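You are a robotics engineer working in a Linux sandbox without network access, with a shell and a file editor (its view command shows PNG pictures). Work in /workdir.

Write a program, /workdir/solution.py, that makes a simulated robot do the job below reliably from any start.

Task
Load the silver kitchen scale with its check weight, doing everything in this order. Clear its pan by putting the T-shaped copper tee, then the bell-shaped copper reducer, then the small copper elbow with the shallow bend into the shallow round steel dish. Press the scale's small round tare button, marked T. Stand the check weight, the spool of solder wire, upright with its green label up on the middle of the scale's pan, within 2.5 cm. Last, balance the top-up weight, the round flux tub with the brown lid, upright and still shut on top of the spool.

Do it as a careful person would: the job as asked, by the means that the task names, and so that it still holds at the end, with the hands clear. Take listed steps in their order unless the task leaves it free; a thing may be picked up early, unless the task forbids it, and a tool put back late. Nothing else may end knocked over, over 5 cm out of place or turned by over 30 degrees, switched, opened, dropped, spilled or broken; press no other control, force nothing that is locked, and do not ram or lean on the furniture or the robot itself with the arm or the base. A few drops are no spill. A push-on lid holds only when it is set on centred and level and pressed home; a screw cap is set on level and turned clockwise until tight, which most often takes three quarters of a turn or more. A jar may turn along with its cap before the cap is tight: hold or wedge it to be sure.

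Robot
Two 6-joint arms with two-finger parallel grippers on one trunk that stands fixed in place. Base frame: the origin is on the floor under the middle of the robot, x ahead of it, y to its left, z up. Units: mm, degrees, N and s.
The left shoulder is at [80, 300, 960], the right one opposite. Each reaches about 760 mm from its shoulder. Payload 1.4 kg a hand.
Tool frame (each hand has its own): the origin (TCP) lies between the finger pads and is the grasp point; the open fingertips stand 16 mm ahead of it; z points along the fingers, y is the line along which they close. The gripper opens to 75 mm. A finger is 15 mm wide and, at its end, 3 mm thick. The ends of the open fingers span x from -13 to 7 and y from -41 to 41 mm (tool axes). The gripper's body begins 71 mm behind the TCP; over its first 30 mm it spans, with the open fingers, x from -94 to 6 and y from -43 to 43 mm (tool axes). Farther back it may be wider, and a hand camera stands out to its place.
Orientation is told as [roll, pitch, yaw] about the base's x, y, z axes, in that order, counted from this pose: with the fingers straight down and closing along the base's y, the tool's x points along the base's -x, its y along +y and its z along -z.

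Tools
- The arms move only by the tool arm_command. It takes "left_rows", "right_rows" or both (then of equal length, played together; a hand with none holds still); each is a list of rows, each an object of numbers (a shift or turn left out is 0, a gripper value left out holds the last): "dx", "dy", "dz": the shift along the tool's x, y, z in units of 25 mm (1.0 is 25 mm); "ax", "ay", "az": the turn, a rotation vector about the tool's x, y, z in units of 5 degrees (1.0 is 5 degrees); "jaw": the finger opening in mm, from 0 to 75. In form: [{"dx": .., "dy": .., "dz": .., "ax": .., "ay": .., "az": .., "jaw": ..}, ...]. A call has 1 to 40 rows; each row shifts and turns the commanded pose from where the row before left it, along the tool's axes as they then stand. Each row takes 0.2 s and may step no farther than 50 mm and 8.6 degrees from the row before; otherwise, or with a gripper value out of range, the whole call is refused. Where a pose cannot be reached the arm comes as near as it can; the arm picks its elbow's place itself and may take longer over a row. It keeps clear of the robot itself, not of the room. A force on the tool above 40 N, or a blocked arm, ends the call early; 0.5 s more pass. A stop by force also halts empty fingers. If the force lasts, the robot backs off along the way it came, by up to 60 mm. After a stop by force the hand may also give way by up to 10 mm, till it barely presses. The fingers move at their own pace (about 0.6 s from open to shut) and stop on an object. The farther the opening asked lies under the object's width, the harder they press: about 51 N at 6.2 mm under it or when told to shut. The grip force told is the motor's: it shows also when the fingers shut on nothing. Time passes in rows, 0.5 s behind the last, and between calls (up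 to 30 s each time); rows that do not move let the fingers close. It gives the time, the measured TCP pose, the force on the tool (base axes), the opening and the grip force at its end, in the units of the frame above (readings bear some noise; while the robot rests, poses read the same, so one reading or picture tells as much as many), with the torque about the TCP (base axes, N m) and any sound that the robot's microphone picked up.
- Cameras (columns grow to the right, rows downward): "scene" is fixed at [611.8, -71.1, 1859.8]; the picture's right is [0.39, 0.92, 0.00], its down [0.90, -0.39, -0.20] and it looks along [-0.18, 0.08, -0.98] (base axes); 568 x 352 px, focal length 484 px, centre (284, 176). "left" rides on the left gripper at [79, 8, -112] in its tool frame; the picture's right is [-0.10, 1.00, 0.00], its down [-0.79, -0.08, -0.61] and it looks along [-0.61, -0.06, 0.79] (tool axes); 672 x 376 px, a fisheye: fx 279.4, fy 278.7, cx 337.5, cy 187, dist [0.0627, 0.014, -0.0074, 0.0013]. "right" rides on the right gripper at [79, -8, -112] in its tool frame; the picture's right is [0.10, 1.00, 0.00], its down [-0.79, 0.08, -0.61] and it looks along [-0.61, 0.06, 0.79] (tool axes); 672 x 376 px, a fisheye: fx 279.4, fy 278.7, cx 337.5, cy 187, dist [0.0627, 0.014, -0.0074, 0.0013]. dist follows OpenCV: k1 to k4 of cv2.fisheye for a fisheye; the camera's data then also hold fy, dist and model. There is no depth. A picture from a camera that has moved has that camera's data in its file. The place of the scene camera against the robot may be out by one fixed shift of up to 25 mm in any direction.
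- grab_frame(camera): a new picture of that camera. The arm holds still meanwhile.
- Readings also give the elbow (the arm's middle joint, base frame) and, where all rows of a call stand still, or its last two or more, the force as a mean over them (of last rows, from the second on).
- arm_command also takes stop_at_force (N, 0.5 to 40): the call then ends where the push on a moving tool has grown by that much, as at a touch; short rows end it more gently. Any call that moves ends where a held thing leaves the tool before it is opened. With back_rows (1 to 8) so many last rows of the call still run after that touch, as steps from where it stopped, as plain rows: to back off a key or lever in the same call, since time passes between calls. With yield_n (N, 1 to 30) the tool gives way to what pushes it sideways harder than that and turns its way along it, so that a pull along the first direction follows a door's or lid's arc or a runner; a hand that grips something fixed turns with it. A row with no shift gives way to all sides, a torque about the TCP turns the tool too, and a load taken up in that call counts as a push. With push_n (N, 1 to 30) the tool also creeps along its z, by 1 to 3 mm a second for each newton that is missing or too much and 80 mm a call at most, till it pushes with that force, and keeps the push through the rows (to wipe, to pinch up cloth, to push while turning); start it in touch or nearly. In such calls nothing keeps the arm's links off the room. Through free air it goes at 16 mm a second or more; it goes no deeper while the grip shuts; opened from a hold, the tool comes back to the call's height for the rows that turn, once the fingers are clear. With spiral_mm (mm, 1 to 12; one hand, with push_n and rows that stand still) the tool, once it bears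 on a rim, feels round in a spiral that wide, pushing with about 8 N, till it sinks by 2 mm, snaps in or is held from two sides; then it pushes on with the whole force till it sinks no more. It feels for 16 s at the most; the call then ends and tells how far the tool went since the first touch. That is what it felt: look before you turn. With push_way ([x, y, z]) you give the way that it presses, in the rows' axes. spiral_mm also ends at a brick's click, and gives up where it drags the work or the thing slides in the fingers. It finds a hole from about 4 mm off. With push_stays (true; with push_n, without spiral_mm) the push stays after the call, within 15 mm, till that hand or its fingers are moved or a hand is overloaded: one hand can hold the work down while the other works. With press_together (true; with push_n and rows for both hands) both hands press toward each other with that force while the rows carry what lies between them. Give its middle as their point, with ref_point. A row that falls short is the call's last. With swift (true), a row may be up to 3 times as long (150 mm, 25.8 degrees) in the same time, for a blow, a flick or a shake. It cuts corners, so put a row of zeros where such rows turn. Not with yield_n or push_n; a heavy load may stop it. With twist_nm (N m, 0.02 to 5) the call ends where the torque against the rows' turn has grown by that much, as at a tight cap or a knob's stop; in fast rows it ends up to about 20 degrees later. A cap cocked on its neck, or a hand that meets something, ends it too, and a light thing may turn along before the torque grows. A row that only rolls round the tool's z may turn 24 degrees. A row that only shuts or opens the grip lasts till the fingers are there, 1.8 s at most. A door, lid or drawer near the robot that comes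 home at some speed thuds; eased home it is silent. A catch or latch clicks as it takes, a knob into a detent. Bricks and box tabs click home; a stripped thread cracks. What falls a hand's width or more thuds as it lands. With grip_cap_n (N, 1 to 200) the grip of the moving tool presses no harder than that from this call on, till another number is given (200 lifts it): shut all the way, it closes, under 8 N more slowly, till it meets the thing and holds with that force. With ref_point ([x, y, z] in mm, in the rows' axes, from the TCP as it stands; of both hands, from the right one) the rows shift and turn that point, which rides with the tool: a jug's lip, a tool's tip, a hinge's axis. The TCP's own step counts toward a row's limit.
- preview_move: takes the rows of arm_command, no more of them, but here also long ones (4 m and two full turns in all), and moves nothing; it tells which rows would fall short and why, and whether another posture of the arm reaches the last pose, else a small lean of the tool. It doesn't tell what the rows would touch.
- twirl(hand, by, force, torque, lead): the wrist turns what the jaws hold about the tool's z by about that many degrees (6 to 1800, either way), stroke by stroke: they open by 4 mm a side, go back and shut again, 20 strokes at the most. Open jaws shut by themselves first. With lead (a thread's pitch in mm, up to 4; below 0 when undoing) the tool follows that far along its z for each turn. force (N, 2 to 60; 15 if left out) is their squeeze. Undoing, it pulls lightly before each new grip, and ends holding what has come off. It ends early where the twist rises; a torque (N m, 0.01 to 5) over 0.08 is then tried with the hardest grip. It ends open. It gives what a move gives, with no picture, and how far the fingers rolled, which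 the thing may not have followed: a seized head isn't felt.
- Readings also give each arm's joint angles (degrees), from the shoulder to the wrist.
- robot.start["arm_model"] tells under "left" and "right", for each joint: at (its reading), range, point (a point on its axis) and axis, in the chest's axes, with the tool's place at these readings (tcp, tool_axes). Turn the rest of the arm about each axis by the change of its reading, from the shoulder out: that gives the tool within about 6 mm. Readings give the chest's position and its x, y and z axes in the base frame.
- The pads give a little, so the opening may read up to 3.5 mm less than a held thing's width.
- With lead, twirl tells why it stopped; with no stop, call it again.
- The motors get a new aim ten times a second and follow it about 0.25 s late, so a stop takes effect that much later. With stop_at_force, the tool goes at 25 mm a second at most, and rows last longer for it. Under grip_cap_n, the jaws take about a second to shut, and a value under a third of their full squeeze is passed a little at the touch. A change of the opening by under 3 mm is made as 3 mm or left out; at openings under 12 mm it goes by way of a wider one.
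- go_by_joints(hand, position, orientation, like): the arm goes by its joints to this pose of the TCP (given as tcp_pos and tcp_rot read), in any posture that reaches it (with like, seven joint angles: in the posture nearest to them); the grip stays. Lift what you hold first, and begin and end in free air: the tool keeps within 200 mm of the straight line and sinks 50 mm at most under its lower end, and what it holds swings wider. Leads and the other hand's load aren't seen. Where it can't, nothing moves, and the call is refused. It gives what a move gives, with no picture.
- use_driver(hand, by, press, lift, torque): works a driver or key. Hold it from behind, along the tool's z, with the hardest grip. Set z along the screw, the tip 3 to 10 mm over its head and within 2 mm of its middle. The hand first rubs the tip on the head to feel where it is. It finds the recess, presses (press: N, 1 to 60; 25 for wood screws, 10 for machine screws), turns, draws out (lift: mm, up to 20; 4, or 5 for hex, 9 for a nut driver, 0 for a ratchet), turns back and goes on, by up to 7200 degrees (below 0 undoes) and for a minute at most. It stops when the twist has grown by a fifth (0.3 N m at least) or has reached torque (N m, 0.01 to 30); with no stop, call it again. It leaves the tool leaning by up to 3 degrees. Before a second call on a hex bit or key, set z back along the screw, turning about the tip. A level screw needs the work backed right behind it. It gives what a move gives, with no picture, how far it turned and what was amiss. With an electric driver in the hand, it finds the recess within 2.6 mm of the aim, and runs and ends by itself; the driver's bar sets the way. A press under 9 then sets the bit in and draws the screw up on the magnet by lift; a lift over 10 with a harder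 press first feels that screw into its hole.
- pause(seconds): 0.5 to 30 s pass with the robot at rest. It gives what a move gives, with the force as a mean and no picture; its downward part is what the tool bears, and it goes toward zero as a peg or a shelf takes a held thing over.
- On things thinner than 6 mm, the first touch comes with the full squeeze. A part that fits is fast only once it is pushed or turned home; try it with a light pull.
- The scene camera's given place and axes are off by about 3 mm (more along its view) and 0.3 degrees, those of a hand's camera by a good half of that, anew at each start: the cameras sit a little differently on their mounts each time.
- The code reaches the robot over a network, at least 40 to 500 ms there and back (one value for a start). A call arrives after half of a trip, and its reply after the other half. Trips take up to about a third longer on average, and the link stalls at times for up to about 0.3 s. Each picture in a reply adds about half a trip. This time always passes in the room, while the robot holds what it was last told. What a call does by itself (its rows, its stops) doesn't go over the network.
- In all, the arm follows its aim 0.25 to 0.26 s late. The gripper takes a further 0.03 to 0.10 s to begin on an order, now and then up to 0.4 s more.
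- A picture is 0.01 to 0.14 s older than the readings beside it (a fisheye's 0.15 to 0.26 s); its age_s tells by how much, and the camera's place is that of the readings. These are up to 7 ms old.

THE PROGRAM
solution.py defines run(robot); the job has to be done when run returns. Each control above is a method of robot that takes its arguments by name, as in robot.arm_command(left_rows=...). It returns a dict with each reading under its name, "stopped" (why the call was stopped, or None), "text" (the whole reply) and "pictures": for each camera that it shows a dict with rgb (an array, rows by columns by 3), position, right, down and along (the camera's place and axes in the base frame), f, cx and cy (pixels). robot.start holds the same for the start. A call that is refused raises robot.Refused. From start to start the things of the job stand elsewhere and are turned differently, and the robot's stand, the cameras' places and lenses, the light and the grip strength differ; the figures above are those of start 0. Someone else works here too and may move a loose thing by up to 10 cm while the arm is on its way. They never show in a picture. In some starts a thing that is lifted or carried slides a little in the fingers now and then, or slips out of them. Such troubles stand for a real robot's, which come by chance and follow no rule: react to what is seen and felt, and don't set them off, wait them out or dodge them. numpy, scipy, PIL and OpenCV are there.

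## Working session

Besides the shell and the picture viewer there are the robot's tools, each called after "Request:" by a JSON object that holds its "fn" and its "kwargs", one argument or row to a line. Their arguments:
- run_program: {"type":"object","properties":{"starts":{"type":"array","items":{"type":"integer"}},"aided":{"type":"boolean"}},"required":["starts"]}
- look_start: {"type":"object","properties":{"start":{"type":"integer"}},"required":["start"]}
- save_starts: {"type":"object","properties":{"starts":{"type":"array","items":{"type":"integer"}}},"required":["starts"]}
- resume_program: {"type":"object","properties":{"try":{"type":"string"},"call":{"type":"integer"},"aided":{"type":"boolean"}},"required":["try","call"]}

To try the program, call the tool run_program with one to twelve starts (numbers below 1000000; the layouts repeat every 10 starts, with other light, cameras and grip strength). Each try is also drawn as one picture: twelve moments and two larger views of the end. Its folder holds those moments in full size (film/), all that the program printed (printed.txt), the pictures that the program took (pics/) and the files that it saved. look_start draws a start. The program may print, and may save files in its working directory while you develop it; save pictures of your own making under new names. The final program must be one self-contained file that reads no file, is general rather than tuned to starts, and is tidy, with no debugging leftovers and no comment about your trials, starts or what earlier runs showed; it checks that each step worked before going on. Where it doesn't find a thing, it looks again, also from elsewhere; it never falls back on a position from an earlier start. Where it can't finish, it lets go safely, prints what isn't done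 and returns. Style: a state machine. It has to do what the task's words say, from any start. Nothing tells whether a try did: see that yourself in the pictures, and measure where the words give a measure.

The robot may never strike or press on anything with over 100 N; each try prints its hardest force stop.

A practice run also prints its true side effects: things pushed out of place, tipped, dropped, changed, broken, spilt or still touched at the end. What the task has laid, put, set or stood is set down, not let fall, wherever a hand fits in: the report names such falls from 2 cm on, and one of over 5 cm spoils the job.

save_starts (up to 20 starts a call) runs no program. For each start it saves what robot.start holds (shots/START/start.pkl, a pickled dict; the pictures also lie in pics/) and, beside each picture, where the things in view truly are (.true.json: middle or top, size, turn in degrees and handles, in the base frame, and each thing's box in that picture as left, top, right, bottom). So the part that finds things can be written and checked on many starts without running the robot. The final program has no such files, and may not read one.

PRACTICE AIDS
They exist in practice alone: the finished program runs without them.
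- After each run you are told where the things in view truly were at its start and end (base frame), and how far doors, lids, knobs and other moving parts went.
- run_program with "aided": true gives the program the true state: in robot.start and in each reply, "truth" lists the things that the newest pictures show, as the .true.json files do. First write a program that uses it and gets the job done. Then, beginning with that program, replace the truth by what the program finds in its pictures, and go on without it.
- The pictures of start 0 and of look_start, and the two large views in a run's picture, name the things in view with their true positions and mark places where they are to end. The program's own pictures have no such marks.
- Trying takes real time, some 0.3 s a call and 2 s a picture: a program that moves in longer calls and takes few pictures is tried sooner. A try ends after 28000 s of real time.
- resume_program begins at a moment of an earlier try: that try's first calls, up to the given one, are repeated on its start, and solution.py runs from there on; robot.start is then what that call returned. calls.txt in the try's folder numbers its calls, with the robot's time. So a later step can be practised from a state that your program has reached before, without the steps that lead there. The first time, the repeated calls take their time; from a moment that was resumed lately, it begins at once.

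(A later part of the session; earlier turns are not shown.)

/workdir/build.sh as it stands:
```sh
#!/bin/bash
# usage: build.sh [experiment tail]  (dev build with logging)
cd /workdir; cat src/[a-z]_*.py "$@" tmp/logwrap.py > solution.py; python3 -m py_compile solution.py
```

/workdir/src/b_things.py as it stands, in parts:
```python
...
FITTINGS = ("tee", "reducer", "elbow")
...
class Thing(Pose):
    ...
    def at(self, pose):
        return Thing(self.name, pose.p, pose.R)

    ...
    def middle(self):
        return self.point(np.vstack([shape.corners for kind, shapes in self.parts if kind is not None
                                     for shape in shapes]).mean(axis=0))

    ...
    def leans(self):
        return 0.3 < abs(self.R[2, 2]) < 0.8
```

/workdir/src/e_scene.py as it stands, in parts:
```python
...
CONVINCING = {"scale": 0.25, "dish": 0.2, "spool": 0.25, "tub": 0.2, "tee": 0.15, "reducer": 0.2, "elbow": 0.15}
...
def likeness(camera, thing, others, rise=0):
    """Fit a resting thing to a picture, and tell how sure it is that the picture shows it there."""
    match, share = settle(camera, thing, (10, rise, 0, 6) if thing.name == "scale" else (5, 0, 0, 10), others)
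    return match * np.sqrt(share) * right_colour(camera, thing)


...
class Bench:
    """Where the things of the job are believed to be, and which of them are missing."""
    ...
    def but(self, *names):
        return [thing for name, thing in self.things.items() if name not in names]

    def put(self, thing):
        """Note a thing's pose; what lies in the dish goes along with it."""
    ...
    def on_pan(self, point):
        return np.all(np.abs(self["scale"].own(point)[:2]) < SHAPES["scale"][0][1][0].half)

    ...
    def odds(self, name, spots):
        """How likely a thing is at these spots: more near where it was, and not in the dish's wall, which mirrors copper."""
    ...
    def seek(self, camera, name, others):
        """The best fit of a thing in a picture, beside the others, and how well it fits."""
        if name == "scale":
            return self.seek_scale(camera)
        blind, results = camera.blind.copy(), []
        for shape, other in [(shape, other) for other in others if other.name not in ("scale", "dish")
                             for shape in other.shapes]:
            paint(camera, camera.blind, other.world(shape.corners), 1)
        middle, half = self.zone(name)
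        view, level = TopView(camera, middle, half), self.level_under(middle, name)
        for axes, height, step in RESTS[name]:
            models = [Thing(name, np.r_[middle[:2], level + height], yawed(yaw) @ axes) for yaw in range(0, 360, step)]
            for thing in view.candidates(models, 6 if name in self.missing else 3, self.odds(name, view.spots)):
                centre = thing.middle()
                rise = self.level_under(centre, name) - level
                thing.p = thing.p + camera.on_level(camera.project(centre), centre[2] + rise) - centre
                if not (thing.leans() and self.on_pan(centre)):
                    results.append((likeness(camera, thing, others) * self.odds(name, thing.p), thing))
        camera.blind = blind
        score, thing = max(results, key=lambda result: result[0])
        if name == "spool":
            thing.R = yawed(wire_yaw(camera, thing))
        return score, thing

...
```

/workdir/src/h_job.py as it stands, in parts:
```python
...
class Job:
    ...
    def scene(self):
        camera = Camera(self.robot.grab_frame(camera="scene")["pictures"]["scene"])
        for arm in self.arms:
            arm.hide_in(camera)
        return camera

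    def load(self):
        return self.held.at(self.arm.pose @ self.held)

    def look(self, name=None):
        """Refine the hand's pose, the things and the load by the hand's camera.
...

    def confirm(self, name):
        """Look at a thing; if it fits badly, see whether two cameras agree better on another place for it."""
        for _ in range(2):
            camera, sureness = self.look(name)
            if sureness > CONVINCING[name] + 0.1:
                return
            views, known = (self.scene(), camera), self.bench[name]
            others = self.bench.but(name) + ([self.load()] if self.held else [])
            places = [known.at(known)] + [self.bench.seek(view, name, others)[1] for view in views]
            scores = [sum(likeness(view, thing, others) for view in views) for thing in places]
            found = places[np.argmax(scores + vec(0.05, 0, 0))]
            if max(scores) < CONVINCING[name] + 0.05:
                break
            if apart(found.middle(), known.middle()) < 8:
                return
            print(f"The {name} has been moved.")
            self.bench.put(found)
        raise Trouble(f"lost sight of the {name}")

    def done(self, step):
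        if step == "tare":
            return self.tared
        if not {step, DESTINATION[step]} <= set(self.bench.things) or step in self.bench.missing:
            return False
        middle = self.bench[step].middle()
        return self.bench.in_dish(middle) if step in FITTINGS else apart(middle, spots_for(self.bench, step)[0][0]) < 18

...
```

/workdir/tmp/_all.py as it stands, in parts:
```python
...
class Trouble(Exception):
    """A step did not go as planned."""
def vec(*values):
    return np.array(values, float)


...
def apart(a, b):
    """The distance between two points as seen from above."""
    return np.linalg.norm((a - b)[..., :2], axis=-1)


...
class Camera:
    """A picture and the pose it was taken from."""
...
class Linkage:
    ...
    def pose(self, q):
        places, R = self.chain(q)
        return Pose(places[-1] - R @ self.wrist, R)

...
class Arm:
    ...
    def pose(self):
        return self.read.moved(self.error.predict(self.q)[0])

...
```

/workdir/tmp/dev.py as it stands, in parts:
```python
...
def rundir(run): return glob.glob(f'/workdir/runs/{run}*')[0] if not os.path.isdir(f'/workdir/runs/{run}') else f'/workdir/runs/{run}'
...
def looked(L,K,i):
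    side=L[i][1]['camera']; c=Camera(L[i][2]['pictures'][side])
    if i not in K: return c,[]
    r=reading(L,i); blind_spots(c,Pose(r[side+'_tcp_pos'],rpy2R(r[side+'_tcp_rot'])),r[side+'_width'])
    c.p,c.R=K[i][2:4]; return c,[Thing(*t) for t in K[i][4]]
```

```bash
cd /workdir && grep -h "seek tub" runs/031_start401/dbg.txt runs/031_start403/dbg.txt runs/033_start321/dbg.txt | head -20; sed -n '/^make_room/,/^lift/p' runs/033_start329/dbg.txt | cut -c1-200; cat tmp/v.py tmp/w.py
```

```text
    seek tub 0.55 [420.1 256.1 905.1] 0 1
    seek tub 0.55 [420.3 256.3 905.1] 0 1
    seek tub 0.54 [420.2 256.2 905.1] 0 1
    seek tub 0.54 [420.4 256.1 905.1] 0 1
    seek tub 0.54 [420.3 256.2 905.1] 0 1
    seek tub 0.54 [420.3 256.  905.1] 0 1
    seek tub 0.44 [536.4  70.6 965.1] 0 1
    seek tub 0.58 [413.9 273.8 888.9] 0 1
    seek tub 0.57 [413.6 274.7 888.9] 0 1
    seek tub 0.57 [413.6 274.7 888.9] 0 1
    seek tub 0.56 [413.6 274.6 888.9] 0 1
    seek tub 0.56 [413.6 274.6 888.9] 0 1
    seek tub 0.56 [413.7 274.6 888.9] 0 1
    seek tub 0.56 [413.6 274.6 888.9] 0 1
    seek tub 0.52 [527.7  85.1 948.9] 0 1
    seek tub 0.52 [401.7 243.1 878.3] 0 1
    seek tub 0.77 [401.7 243.1 878.3] 0 1
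    seek tub 0.69 [401.2 242.8 878.3] 0 1
    seek tub 0.69 [403.1 253.9 878.3] 0 1
    seek tub 0.76 [403.1 254.  878.3] 0 1
make_room tee None call 38 t 94.3
    go 39 to [551.7 161.8 988.7] miss [ 1.9  1.3 -2. ] 0.4 ln33 w0.0 F [-5.1  1.2 -2. ]
    look 40 s122 err [-2.7 15.1 -3.5] [-2.7  1.1 -3. ] sca34/31 dis65/66d2 red57/10 elb58/56 tee54/55
    go 41 to [549.4 161.1 952.7] miss [-1.1 -1.4 -0.6] 0.2 ln33 w0.0 F [ 5.7 -1.8  0.5]
    look 42 s123 err [-2.5 15.  -3.5] [-2.7  1.  -3. ] sca31/33 dis57/73 red48/13 elb59/69 tee54/54
    go 43 to [549.2 160.7 938.7] miss [-0.5  1.4 -0.5] 0.3 ln33 w0.0 F [ 0.  -1.2  1.6]
    go 44 to [553.8 215.8 938.2] miss [ -0.5 -14.1   0.8] 3.0 ln34 w0.0 F [ 5.  -4.5  3.2]
    go 45 to [552.5 193.7 964. ] miss [-0.7  0.4 -3.1] 0.2 ln34 w0.0 F [-3.7  1.8 -2. ]
clear_view tee left call 45 t 114.4
    go 46 to [ 276.5  425.2 1050. ] miss [-1.3  0.2 -0. ] 0.2 ln15 w38.1 F [ 0.4 -0.5 -1.6]
survey tee None call 46 t 119.9
    seek scale 0.64 [507.9  32.5 890.5] 0 1
    seek dish 0.67 [566.1 273.3 890.5] 0 1
    seek tub 0.76 [408.  222.7 890.5] 0 1
    seek reducer 0.83 [457.8 -22.  908.5] 0 1
    seek tee 0.66 [559.8 138.6 902.5] 10 1
    seek elbow 0.85 [492.8  83.2 917.3] 0 1
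    seek spool 0.76 [ 464.1 -236.3  890.5] 0 1
approach tee None call 47 t 119.9
    go 48 to [517.5 144.9 991.3] miss [ 0.5 -1.8  2.5] 0.5 ln32 w57.9 F [-3.1  1.3 -0.8]
    look 49 s114 err [-3.1 14.3 -3.2] [-3.   0.6 -3.2] sca34/31 dis59/64 tub72/6 red59/18 elb63/46 tee47/52
    go 50 to [540.3 144.3 946.2] miss [-1.9 -1.1  0.3] 0.0 ln32 w57.9 F [-0.4 -1.1  0.9]
    look 51 s90 err [-3.3 13.4 -2.7] [-2.9  0.6 -3.3] sca26/27 dis54/50 elb64/71 tee45/53
take tee left call 51 t 133.0
    go 52 to [552.7 143.5 919.8] miss [-0.  -0.1 -0.6] 0.3 ln32 w57.9 F [-3.7  0.8 -0.4]
    look 53 s72 err [-3.  13.7 -2.6] [-2.9  0.7 -3.3] sca19/22 dis57/38 elb60/68 tee41/52
    grip 54 (0, 30) 0.0 40.9
recover tee left call 54 t 141.8
    go 55 to [539.1 147.8 968.2] miss [ 0.4  2.5 -0.2] 0.4 ln33 w0.0 F [ 1.8 -0.4 -2.5]
clear_view tee left call 55 t 144.3
    go 56 to [ 276.5  425.2 1050. ] miss [-0.9 -1.1 -1.2] 0.3 ln15 w38.1 F [-0.3 -1.5 -3.5]
survey tee None call 56 t 150.0
    seek scale 0.64 [508.1  29.8 890.5] -1 1
    seek dish 0.87 [566.3 274.6 890.5] 0 1
    seek tub 0.75 [408.1 223.3 890.5] 0 1
    seek reducer 0.82 [457.7 -23.1 908.5] 0 1
    seek tee 0.63 [568.8 129.8 902.5] 4 1
    seek elbow 0.87 [493.9  81.3 917.3] -1 1
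    seek spool 0.75 [ 464.1 -236.3  890.5] 0 1
approach tee None call 57 t 150.0
    go 58 to [527.3 140.4 991.3] miss [ 2.1 -1.2 -0.1] 0.5 ln32 w57.9 F [-5.4  2.1 -2.3]
    look 59 s108 err [-3.  14.4 -2.6] [-2.9  0.7 -3.1] sca37/32 dis55/67 red58/19 elb58/46 tee45/53d2
    go 60 to [550.3 138.  946.2] miss [-1.1  0.5 -1.3] 0.5 ln31 w57.9 F [-2.9  0.1  0.3]
    look 61 s84 err [-3.2 13.8 -2.4] [-2.8  0.7 -3.3] sca28/28 dis59/50 red45/6 elb56/61 tee40/53
take tee left call 61 t 163.2
    go 62 to [563.5 135.8 919.8] miss [ 1.6 -1.1  2.5] 0.5 ln32 w57.9 F [-4.9  0.6 -0.2]
    look 63 s66 err [-3.  14.  -2.5] [-2.8  0.7 -3.3] sca21/22 dis55/37 elb55/61 tee42/50
    grip 64 (0, 30) 0.0 40.9
recover tee left call 64 t 171.9
    go 65 to [549.1 142.5 968.4] miss [-0.3  1.4 -2.7] 0.2 ln33 w0.0 F [ 0.7  0.6 -1.1]
clear_view tee left call 65 t 174.4
    go 66 to [ 276.5  425.2 1050. ] miss [-2.  -1.   1.4] 0.4 ln15 w38.1 F [-0.1 -1.3 -2.6]
survey tee None call 66 t 180.3
    seek scale 0.64 [508.9  26.3 890.5] -3 1
    seek dish 0.87 [565.7 274.8 890.5] 0 1
    seek tub 0.76 [408.  222.7 890.5] 0 1
    seek reducer 0.82 [456.9 -24.6 908.5] 0 1
    seek tee 0.63 [578.7 126.3 902.5] 4 1
    seek elbow 0.86 [495.7  78.6 917.3] -3 1
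    seek spool 0.76 [ 464.1 -236.3  890.5] 0 1
approach tee None call 67 t 180.3
    go 68 to [534.  136.4 989.3] miss [ 1.9 -1.  -0.7] 0.4 ln35 w57.9 F [-4.3  1.  -2. ]
    look 69 s97 err [-3.1 14.4 -2.8] [-2.6  0.8 -3.3] sca35/32 dis52/66 red58/13 elb62/40 tee43/52d2
    go 70 to [559.2 133.6 945.4] miss [-1.8 -0.9 -0.8] 0.3 ln35 w57.9 F [-2.9  0.4 -0.4]
    look 71 s81 err [-2.8 13.7 -2.6] [-2.6  0.7 -3.3] sca28/27 dis61/52 elb54/53 tee39/52
take tee left call 71 t 192.8
    go 72 to [572.8 132.  919.7] miss [-0.   0.4 -0.7] 0.3 ln35 w57.9 F [-4.3  0.4 -0.7]
    look 73 s60 err [-2.7 14.2 -2.7] [-2.5  0.7 -3.4] sca19/21 dis54/34 elb55/59 tee40/50
    grip 74 (0, 30) 0.0 40.3
recover tee left call 74 t 201.3
    go 75 to [558.1 135.3 975.6] miss [-2.7  0.9 -4.1] 0.8 ln37 w0.0 F [ 1.3  0.6 -1.7]
clear_view tee left call 75 t 203.8
    go 76 to [ 276.5  425.2 1050. ] miss [-2.8 -1.  -1.3] 0.5 ln15 w38.1 F [ 1.3  0.4 -1.4]
survey tee None call 76 t 209.5
    seek scale 0.62 [509.4  25.1 890.5] -4 1
    seek dish 0.87 [565.7 274.8 890.5] 0 1
    seek tub 0.76 [408.  222.7 890.5] 0 1
    seek reducer 0.81 [455.9 -24.8 908.5] 0 1
    seek tee 0.59 [594.6 134.7 902.5] 2 1
    seek elbow 0.83 [496.3  77.9 917.3] -3 1
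    seek spool 0.76 [ 464.1 -236.2  890.5] 0 1
approach tee None call 77 t 209.5
    go 78 to [544.3 136.9 981. ] miss [ 0.7 -3.2 -1.6] 0.4 ln40 w57.9 F [-6.1  3.5 -2.1]
    look 79 s86 err [-2.3 14.6 -4.5] [-2.2  1.3 -3.4] sca29/26 dis60/60 elb56/46 tee42/51
    go 80 to [571.5 138.3 939.3] miss [ 2.5 -1.5  0.3] 0.3 ln40 w57.9 F [-2.3  0.2  0.7]
    look 81 s69 err [-2.3 14.2 -4.5] [-2.1  1.1 -3.5] sca21/22 dis59/46 elb55/60 tee36/50
take tee left call 81 t 221.8
    go 82 to [586.4 139.3 914.9] miss [2.1 0.1 4.6] 1.0 ln41 w57.9 F [-1.5 -1.3  1.6]
    look 83 s50 err [-2.  14.4 -4.4] [-2.1  1.1 -3.5] sca14/17 dis54/37 elb54/44 tee34/48
    grip 84 (0, 30) 38.4 25.7
lift tee left call 84 t 229.0
# v.py RUN calls [cols] [raw]: overlay of looks
from dev import *
L,K=load(sys.argv[1]); ims=[]
for i in map(int,sys.argv[2].split(',')):
    c,th=looked(L,K,i)
    im=draw(c,th,1) if th and len(sys.argv)<5 else (c.rgb[::-1,::-1] if c.dist is not None else c.rgb).copy()
    cv2.putText(im,str(i),(5,20),0,0.6,(255,255,0),2); ims.append(im)
show(ims,int(sys.argv[3]) if len(sys.argv)>3 else 2)
# w.py RUN:call,... overlay looks / scene crops
from dev import *
ims=[]; cache={}
for a in sys.argv[1].split(','):
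    run,i=a.split(':'); i=int(i)
    if run not in cache: cache[run]=load(run)
    L,K=cache[run]; c,th=looked(L,K,i)
    if c.dist is None:
        t={t[0]:t[1] for t in K[max(j for j in K if j<i)][4]}; u,v=np.int32(c.project((t['scale']+t['dish'])/2))
        im=cv2.resize(c.rgb[max(v-47,0):v+47,max(u-84,0):u+84],None,fx=4,fy=4,interpolation=cv2.INTER_CUBIC)
    else: im=draw(c,th,1)
    cv2.putText(im,a[-10:],(5,20),0,0.6,(255,255,0),2); ims.append(im)
show(ims,2)
```

```bash
cd /workdir/tmp && python3 w.py 033_start329:47,033_start329:53,033_start329:57,033_start329:63,033_start329:77,033_start329:83
```

```text
(no output)
```

View /workdir/tmp/z.png

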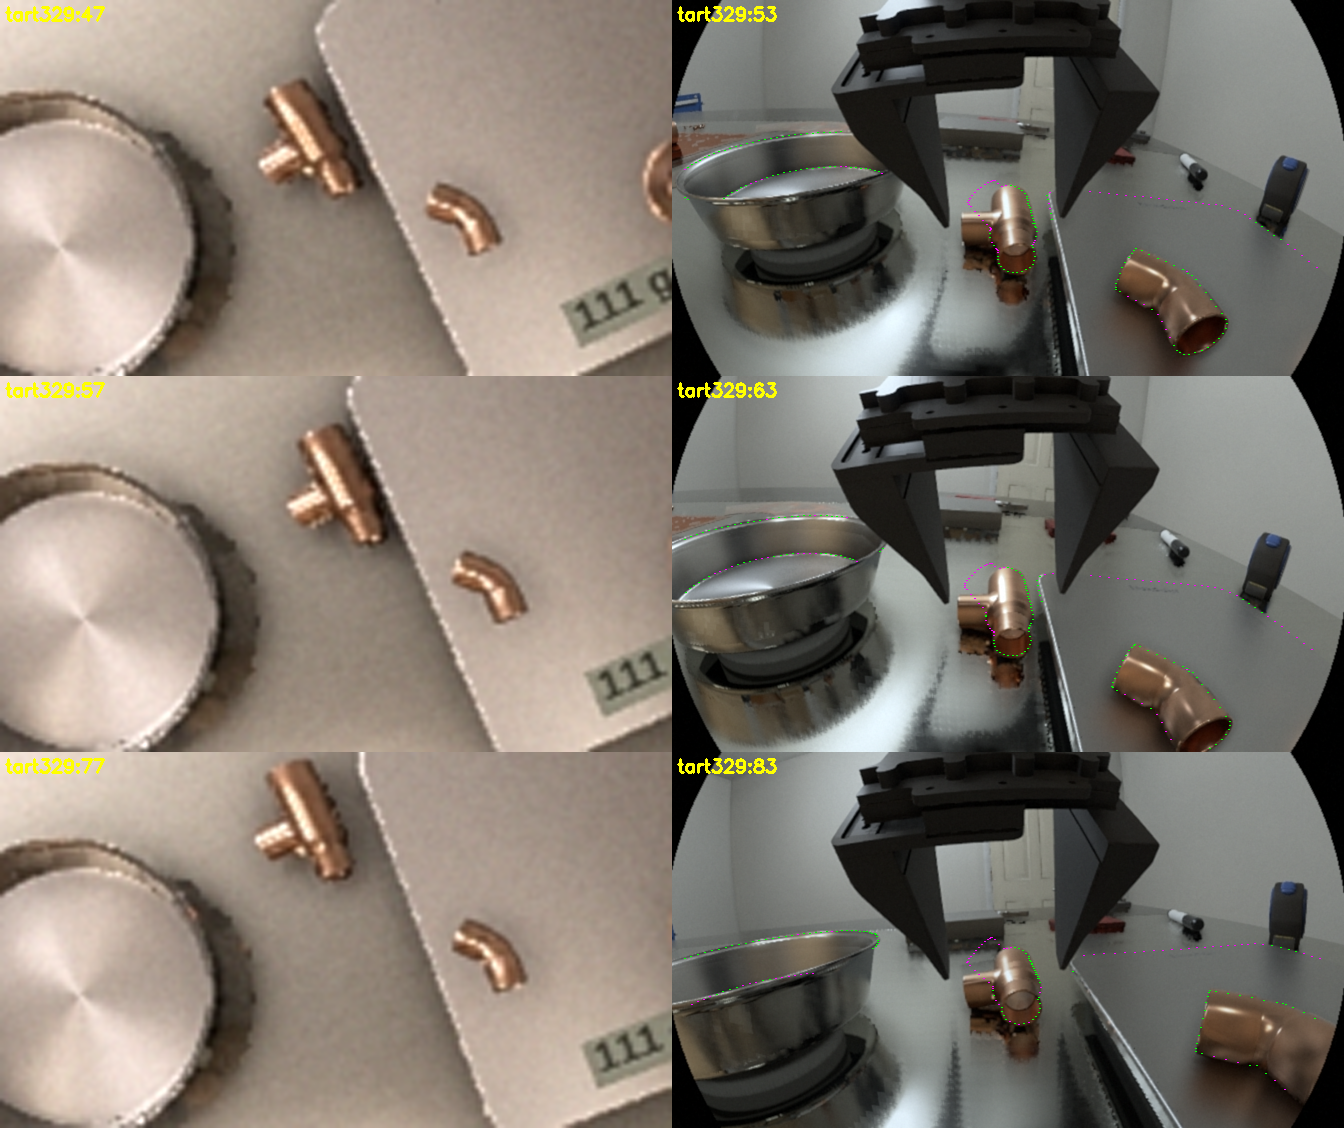

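```bash
cd /workdir && python3 - <<'E'
p='src/h_job.py'; s=open(p).read()
old=s[s.index("    def confirm(self, name):"):s.index("    def done(self, step):")]
new='''    def confirm(self, name):
        """Look at a thing; if it fits badly or may have fallen, see whether two cameras agree better on another pose."""
        for doubted in (name in FITTINGS and self.tries[name] > 1, False):
            camera, sureness = self.look(name)
            if sureness > CONVINCING[name] + 0.1 and not doubted:
                return
            views, known = (self.scene(), camera), self.bench[name]
            others = self.bench.but(name) + ([self.load()] if self.held else [])
            places = [known.at(known)] + [self.bench.seek(view, name, others)[1] for view in views]
            scores = [sum(likeness(view, thing, others) for view in views) for thing in places]
            found = places[np.argmax(scores + vec(0.05, 0, 0))]
            if max(scores) < CONVINCING[name] + 0.05 and sureness < CONVINCING[name] + 0.1:
                break
            if apart(found.middle(), known.middle()) < 8 and abs(found.R[2, 2] - known.R[2, 2]) < 0.2:
                return
            print(f"The {name} lies otherwise than thought.")
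            self.bench.put(found)
        raise Trouble(f"lost sight of the {name}")

'''
s=s.replace(old,new); open(p,'w').write(s)
p='src/e_scene.py'; s=open(p).read()
s=s.replace("""                if not (thing.leans() and self.on_pan(centre)):
                    results.append((likeness(camera, thing, others) * self.odds(name, thing.p), thing))
""","""                likely = 0.85 * (not self.on_pan(centre)) if thing.leans() else 1
                results.append((likeness(camera, thing, others) * self.odds(name, thing.p) * likely, thing))
""")
open(p,'w').write(s)
E
cat > tmp/t9.py <<'E'
# t9.py: replay the doubted confirm on fallen fittings
from dev import *
import re
def job(run):
    L,K=load(run); out=[]; st=None; tries=Counter()
    for l in open(rundir(run)+'/dbg.txt'):
        w=l.split()
        if l[0]!=' ':
            st=w[0]; name=w[1]
            if st=='approach': tries[name]+=1; sc=int(w[4])
        elif w[0]=='look' and st=='approach' and tries[name]>1 and name in FITTINGS:
            i=int(w[1]); c,th=looked(L,K,i); s=Camera(L[sc][2]['pictures']['scene']) if 'scene' in L[sc][2].get('pictures',{}) else None
            if s is None: continue
            B=Bench(); B.missing=set()
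            for t in th: B.things[t.name]=t
            known=B[name]; others=B.but(name); t0=time.time()
            places=[known.at(known)]+[B.seek(v,name,others)[1] for v in (s,c)]
            scores=[[likeness(v,t,others) for v in (s,c)] for t in places]
            out.append(f'{run} {i} {name} '+' | '.join(f'{t.R[2,2]:.1f} d{apart(t.middle(),known.middle()):.0f} {a:.2f}+{b:.2f}' for t,(a,b) in zip(places,scores))+f' t{time.time()-t0:.0f}')
    return out
if __name__=='__main__':
    import multiprocessing as mp
    cv2.setNumThreads(1)
    runs=[os.path.basename(d) for a in sys.argv[1:] for d in sorted(glob.glob(f'/workdir/runs/{a}*')) if os.path.exists(d+'/log.pkl')]
    for o in mp.Pool(2).map(job,runs,1): print('\n'.join(o))
E
cd tmp; timeout 570 python3 t9.py 032 033
```

```text
multiprocessing.pool.RemoteTraceback: 
"""
Traceback (most recent call last):
  File "/workdir/tmp/t9.py", line 9, in job
    st=w[0]; name=w[1]
       ~^^^
IndexError: list index out of range
"""

The above exception was the direct cause of the following exception:

Traceback (most recent call last):
  File "/workdir/tmp/t9.py", line 25, in <module>
    for o in mp.Pool(2).map(job,runs,1): print('\n'.join(o))
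             ~~~~~~~~~~~~~~^^^^^^^^^^^^
IndexError: list index out of range
```

```bash
cd /workdir/tmp; sed -i 's/^        if l\[0\]!=. .:$/        if len(w)<2: continue\n        if l[0]!=" ":/' t9.py; timeout 570 python3 t9.py 032 033
```

```text
032_start310 30 tee -1.0 d0 0.56+0.41 | -1.0 d0 0.56+0.41 | -1.0 d0 0.56+0.41 t1
032_start310 32 tee -1.0 d0 0.55+0.35 | -1.0 d0 0.56+0.35 | -1.0 d0 0.55+0.35 t1
032_start310 44 tee 1.0 d0 0.50+0.38 | 1.0 d0 0.50+0.38 | 1.0 d0 0.50+0.38 t1
032_start310 46 tee 1.0 d0 0.50+0.35 | 1.0 d0 0.50+0.35 | 1.0 d0 0.49+0.35 t1
032_start310 78 reducer 1.0 d4 0.39+0.15 | 1.0 d3 0.39+0.15 | -0.0 d139 0.00+0.27 t1
032_start310 81 reducer 1.0 d0 0.39+0.13 | 1.0 d0 0.39+0.13 | -0.0 d19 0.33+0.31 t1
032_start311 30 tee -1.0 d1 0.46+0.20 | -0.6 d2 0.59+0.31 | 0.6 d13 0.48+0.35 t1
032_start311 32 tee -1.0 d4 0.45+0.07 | -0.6 d2 0.58+0.14 | 0.6 d12 0.49+0.14 t1
032_start311 34 tee -1.0 d0 0.40+0.05 | -0.6 d14 0.59+0.14 | 0.6 d2 0.48+0.15 t1
032_start311 37 tee -1.0 d0 0.39+0.04 | -0.6 d13 0.59+0.12 | 0.6 d2 0.46+0.11 t1
032_start311 46 tee 1.0 d0 0.45+0.17 | -0.6 d6 0.58+0.30 | 0.6 d16 0.47+0.33 t1
032_start311 48 tee 1.0 d0 0.45+0.06 | -0.6 d4 0.58+0.15 | 0.6 d14 0.47+0.16 t1
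032_start311 57 tee -1.0 d0 0.46+0.22 | -0.6 d1 0.59+0.31 | 0.6 d13 0.48+0.35 t1
032_start311 59 tee -1.0 d1 0.46+0.03 | -0.6 d3 0.58+0.09 | 1.0 d11 0.19+0.09 t1
032_start311 61 tee -1.0 d4 0.40+0.01 | -0.6 d13 0.59+0.08 | 1.0 d22 0.28+0.06 t1
032_start311 70 tee 1.0 d0 0.45+0.20 | -0.6 d5 0.58+0.32 | 0.6 d16 0.48+0.35 t1
032_start311 72 tee 1.0 d0 0.45+0.05 | -0.6 d3 0.59+0.13 | 0.6 d13 0.47+0.14 t1
032_start311 81 tee 1.0 d4 0.45+0.24 | -0.6 d14 0.58+0.35 | 0.6 d1 0.48+0.37 t1
032_start311 84 tee 1.0 d1 0.44+0.03 | -0.6 d12 0.58+0.11 | -0.6 d12 0.58+0.10 t1
032_start311 93 tee 1.0 d9 0.45+0.25 | -0.6 d14 0.58+0.34 | 0.6 d3 0.48+0.36 t1
032_start311 95 tee 1.0 d1 0.44+0.23 | -0.6 d16 0.58+0.32 | 0.6 d7 0.48+0.37 t1
032_start311 97 tee 1.0 d1 0.43+0.33 | -0.6 d14 0.58+0.39 | -1.0 d14 0.45+0.39 t1
032_start311 99 tee 1.0 d4 0.43+0.14 | -0.6 d15 0.58+0.24 | 0.6 d6 0.48+0.26 t1
032_start311 101 tee 1.0 d14 0.46+0.13 | -0.6 d12 0.58+0.25 | 0.6 d4 0.48+0.26 t1
032_start311 104 tee 1.0 d10 0.46+0.09 | -0.6 d9 0.58+0.20 | 0.6 d6 0.48+0.23 t1
032_start312 30 tee 1.0 d4 0.54+0.16 | 1.0 d4 0.55+0.16 | -0.6 d15 0.64+0.26 t1
032_start312 37 tee 1.0 d4 0.56+0.15 | 1.0 d4 0.55+0.16 | -0.6 d13 0.64+0.23 t1
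032_start312 39 tee 1.0 d0 0.10+0.16 | 1.0 d84 0.54+0.16 | -1.0 d21 0.06+0.16 t1
032_start312 46 tee -1.0 d0 0.52+0.21 | -0.6 d4 0.64+0.22 | -0.6 d4 0.64+0.22 t1
032_start312 48 tee -1.0 d0 0.53+0.03 | -0.6 d7 0.64+0.18 | -0.6 d7 0.64+0.18 t1
032_start312 55 tee 1.0 d4 0.55+0.14 | 1.0 d4 0.55+0.14 | -0.6 d14 0.64+0.23 t1
032_start312 57 tee -1.0 d2 0.07+0.14 | 1.0 d94 0.55+0.14 | -1.0 d24 0.03+0.15 t1
032_start312 64 tee -1.0 d2 0.53+0.04 | 1.0 d15 0.56+0.00 | -1.0 d59 0.02+0.16 t1
032_start312 66 tee 1.0 d1 0.26+0.00 | 1.0 d10 0.55+0.00 | 1.0 d12 0.08+0.07 t1
032_start312 69 tee 1.0 d4 0.26+0.08 | 1.0 d12 0.55+0.08 | 1.0 d25 0.42+0.02 t1
032_start312 71 tee -1.0 d8 0.53+0.11 | -0.6 d6 0.64+0.16 | -0.6 d6 0.64+0.16 t1
032_start312 74 tee -1.0 d1 0.52+0.28 | 1.0 d16 0.56+0.21 | -1.0 d1 0.52+0.28 t1
032_start312 76 tee -1.0 d2 0.52+0.05 | 1.0 d17 0.55+0.00 | -0.6 d9 0.64+0.17 t1
032_start312 83 tee 1.0 d4 0.55+0.14 | -0.6 d14 0.64+0.22 | -0.6 d14 0.64+0.22 t1
032_start313 21 tee -1.0 d0 0.46+0.29 | -1.0 d0 0.46+0.29 | -1.0 d0 0.46+0.29 t1
032_start313 23 tee -1.0 d0 0.46+0.24 | -1.0 d0 0.46+0.24 | -1.0 d0 0.46+0.24 t1
032_start313 82 elbow 1.0 d0 0.60+0.30 | 1.0 d0 0.60+0.29 | 1.0 d0 0.60+0.29 t0
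032_start313 84 elbow 1.0 d0 0.60+0.41 | 1.0 d0 0.60+0.41 | 1.0 d0 0.60+0.41 t0
032_start316 30 tee -1.0 d0 0.50+0.41 | -1.0 d0 0.49+0.41 | -1.0 d0 0.49+0.41 t1
032_start316 32 tee -1.0 d0 0.49+0.35 | -1.0 d0 0.51+0.35 | -1.0 d0 0.49+0.35 t1
032_start316 34 tee -1.0 d0 0.50+0.33 | -1.0 d0 0.51+0.33 | -1.0 d0 0.50+0.33 t1
032_start316 65 reducer 1.0 d0 0.42+0.12 | 1.0 d0 0.42+0.12 | 0.0 d44 0.19+0.22 t1
032_start316 67 reducer 0.0 d2 0.19+0.22 | -0.0 d76 0.47+0.25 | 0.0 d2 0.19+0.23 t1
032_start316 69 reducer 0.0 d3 0.17+0.15 | -0.0 d73 0.46+0.17 | 0.0 d4 0.16+0.16 t1
032_start316 71 reducer 0.0 d7 0.23+0.02 | -0.0 d200 0.41+0.04 | 0.0 d62 0.00+0.03 t1
032_start317 30 tee -1.0 d0 0.50+0.32 | -1.0 d0 0.50+0.32 | -1.0 d0 0.50+0.32 t1
032_start317 32 tee -1.0 d0 0.50+0.24 | -1.0 d0 0.50+0.24 | 1.0 d14 0.41+0.26 t1
032_start317 63 reducer 1.0 d0 0.44+0.27 | 1.0 d0 0.45+0.27 | 1.0 d0 0.44+0.27 t1
032_start317 65 reducer 1.0 d0 0.44+0.22 | 1.0 d0 0.45+0.22 | -0.0 d26 0.32+0.29 t1
032_start317 77 reducer 1.0 d1 0.39+0.19 | 0.0 d28 0.48+0.33 | -0.0 d26 0.30+0.19 t1
032_start317 79 reducer 1.0 d1 0.38+0.11 | 0.0 d21 0.47+0.31 | -0.0 d23 0.32+0.21 t1
032_start317 82 reducer 1.0 d1 0.38+0.17 | 0.0 d26 0.47+0.31 | 0.0 d22 0.31+0.36 t1
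032_start317 93 reducer -0.0 d1 0.42+0.47 | -0.0 d1 0.42+0.47 | -0.0 d1 0.42+0.47 t1
032_start317 95 reducer 0.0 d1 0.42+0.62 | 0.0 d1 0.42+0.61 | 0.0 d1 0.43+0.62 t1
033_start320 30 tee -0.6 d0 0.39+0.27 | 1.0 d5 0.41+0.44 | 1.0 d5 0.40+0.44 t1
033_start320 32 tee -0.6 d0 0.39+0.26 | 1.0 d5 0.40+0.40 | 1.0 d5 0.40+0.40 t1
033_start320 40 tee 0.6 d0 0.40+0.25 | 1.0 d1 0.38+0.37 | 1.0 d1 0.38+0.37 t1
033_start320 42 tee 0.6 d0 0.41+0.18 | 1.0 d1 0.38+0.30 | 1.0 d1 0.38+0.30 t1
033_start320 92 elbow 1.0 d0 0.49+0.32 | 1.0 d0 0.49+0.32 | 1.0 d4 0.39+0.41 t0
033_start320 94 elbow 1.0 d1 0.49+0.32 | 1.0 d2 0.49+0.32 | 1.0 d5 0.46+0.40 t0
033_start321 40 reducer 0.0 d2 0.63+0.24 | -0.0 d2 0.63+0.24 | -0.0 d2 0.63+0.24 t1
033_start321 42 reducer -0.0 d4 0.63+0.16 | -0.0 d4 0.63+0.16 | 0.0 d43 0.24+0.06 t1
033_start321 86 elbow 1.0 d1 0.63+0.42 | 1.0 d1 0.64+0.42 | 1.0 d1 0.64+0.42 t0
033_start321 88 elbow 1.0 d0 0.63+0.42 | 1.0 d0 0.64+0.42 | 1.0 d0 0.64+0.42 t0
033_start322 40 reducer -0.0 d2 0.64+0.35 | -0.0 d2 0.64+0.36 | -0.0 d24 0.28+0.48 t1
033_start322 42 reducer -0.0 d1 0.63+0.40 | -0.0 d1 0.64+0.40 | -0.0 d1 0.62+0.40 t1
033_start322 44 reducer -0.0 d0 0.63+0.35 | -0.0 d0 0.64+0.35 | -0.0 d0 0.63+0.35 t1
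033_start322 46 reducer -0.0 d1 0.64+0.29 | -0.0 d1 0.64+0.29 | 0.0 d1 0.63+0.29 t1
033_start322 86 elbow 1.0 d0 0.64+0.64 | 1.0 d0 0.64+0.64 | 1.0 d0 0.65+0.64 t0
033_start322 88 elbow 1.0 d0 0.64+0.59 | 1.0 d0 0.65+0.60 | 1.0 d0 0.64+0.59 t0
033_start325 33 tee -0.6 d0 0.60+0.45 | 1.0 d18 0.52+0.28 | -0.6 d0 0.60+0.45 t1
033_start325 35 tee -0.6 d0 0.60+0.37 | -1.0 d2 0.53+0.25 | -0.6 d0 0.60+0.37 t1
033_start325 85 elbow 1.0 d0 0.57+0.54 | 1.0 d0 0.57+0.54 | 1.0 d0 0.57+0.54 t0
033_start325 87 elbow 1.0 d0 0.57+0.48 | 1.0 d0 0.57+0.48 | 1.0 d0 0.57+0.48 t0
033_start326 40 reducer 0.0 d0 0.57+0.33 | 0.0 d0 0.56+0.33 | 0.0 d0 0.57+0.33 t1
033_start326 42 reducer 0.0 d6 0.56+0.20 | 0.0 d7 0.57+0.21 | 0.0 d7 0.55+0.22 t1
033_start326 65 elbow 1.0 d0 0.69+0.60 | 1.0 d0 0.70+0.60 | 1.0 d0 0.70+0.60 t0
033_start326 67 elbow 1.0 d0 0.70+0.53 | 1.0 d0 0.70+0.53 | 1.0 d0 0.70+0.53 t0
033_start326 79 elbow 1.0 d0 0.65+0.45 | 1.0 d0 0.67+0.45 | 1.0 d0 0.65+0.45 t0
033_start326 81 elbow 1.0 d0 0.66+0.47 | 1.0 d0 0.67+0.47 | 1.0 d0 0.65+0.47 t0
033_start329 26 tee 0.6 d0 0.56+0.34 | 1.0 d1 0.56+0.49 | 1.0 d1 0.55+0.49 t1
033_start329 28 tee 0.6 d0 0.56+0.31 | 1.0 d1 0.56+0.45 | 1.0 d1 0.55+0.45 t1
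033_start329 49 tee 0.6 d0 0.51+0.34 | 1.0 d1 0.49+0.44 | 1.0 d1 0.50+0.44 t1
033_start329 51 tee 0.6 d0 0.51+0.32 | 1.0 d1 0.49+0.44 | 1.0 d1 0.50+0.44 t1
033_start329 59 tee 0.6 d1 0.54+0.32 | 1.0 d1 0.53+0.44 | 1.0 d1 0.53+0.44 t1
033_start329 61 tee 0.6 d0 0.54+0.29 | 1.0 d1 0.53+0.43 | 1.0 d1 0.53+0.43 t1
033_start329 69 tee 0.6 d0 0.51+0.31 | 1.0 d1 0.49+0.42 | 1.0 d1 0.49+0.42 t1
033_start329 71 tee 0.6 d0 0.51+0.28 | 1.0 d1 0.49+0.43 | 1.0 d1 0.49+0.43 t1
033_start329 79 tee 0.6 d0 0.54+0.30 | 1.0 d1 0.51+0.41 | 1.0 d1 0.51+0.41 t1
033_start329 81 tee 0.6 d0 0.54+0.25 | 1.0 d1 0.52+0.41 | 1.0 d1 0.52+0.41 t1
033_start329 112 reducer 1.0 d0 0.62+0.45 | 1.0 d0 0.62+0.45 | 1.0 d0 0.62+0.45 t0
033_start329 114 reducer 1.0 d0 0.62+0.42 | 1.0 d0 0.62+0.42 | 1.0 d1 0.62+0.42 t1
```

```bash
cd /workdir && ./build.sh && cp solution.py versions/v034.py && rm -rf versions/src_034 && cp -r src versions/src_034
```

```text
(no output)
```

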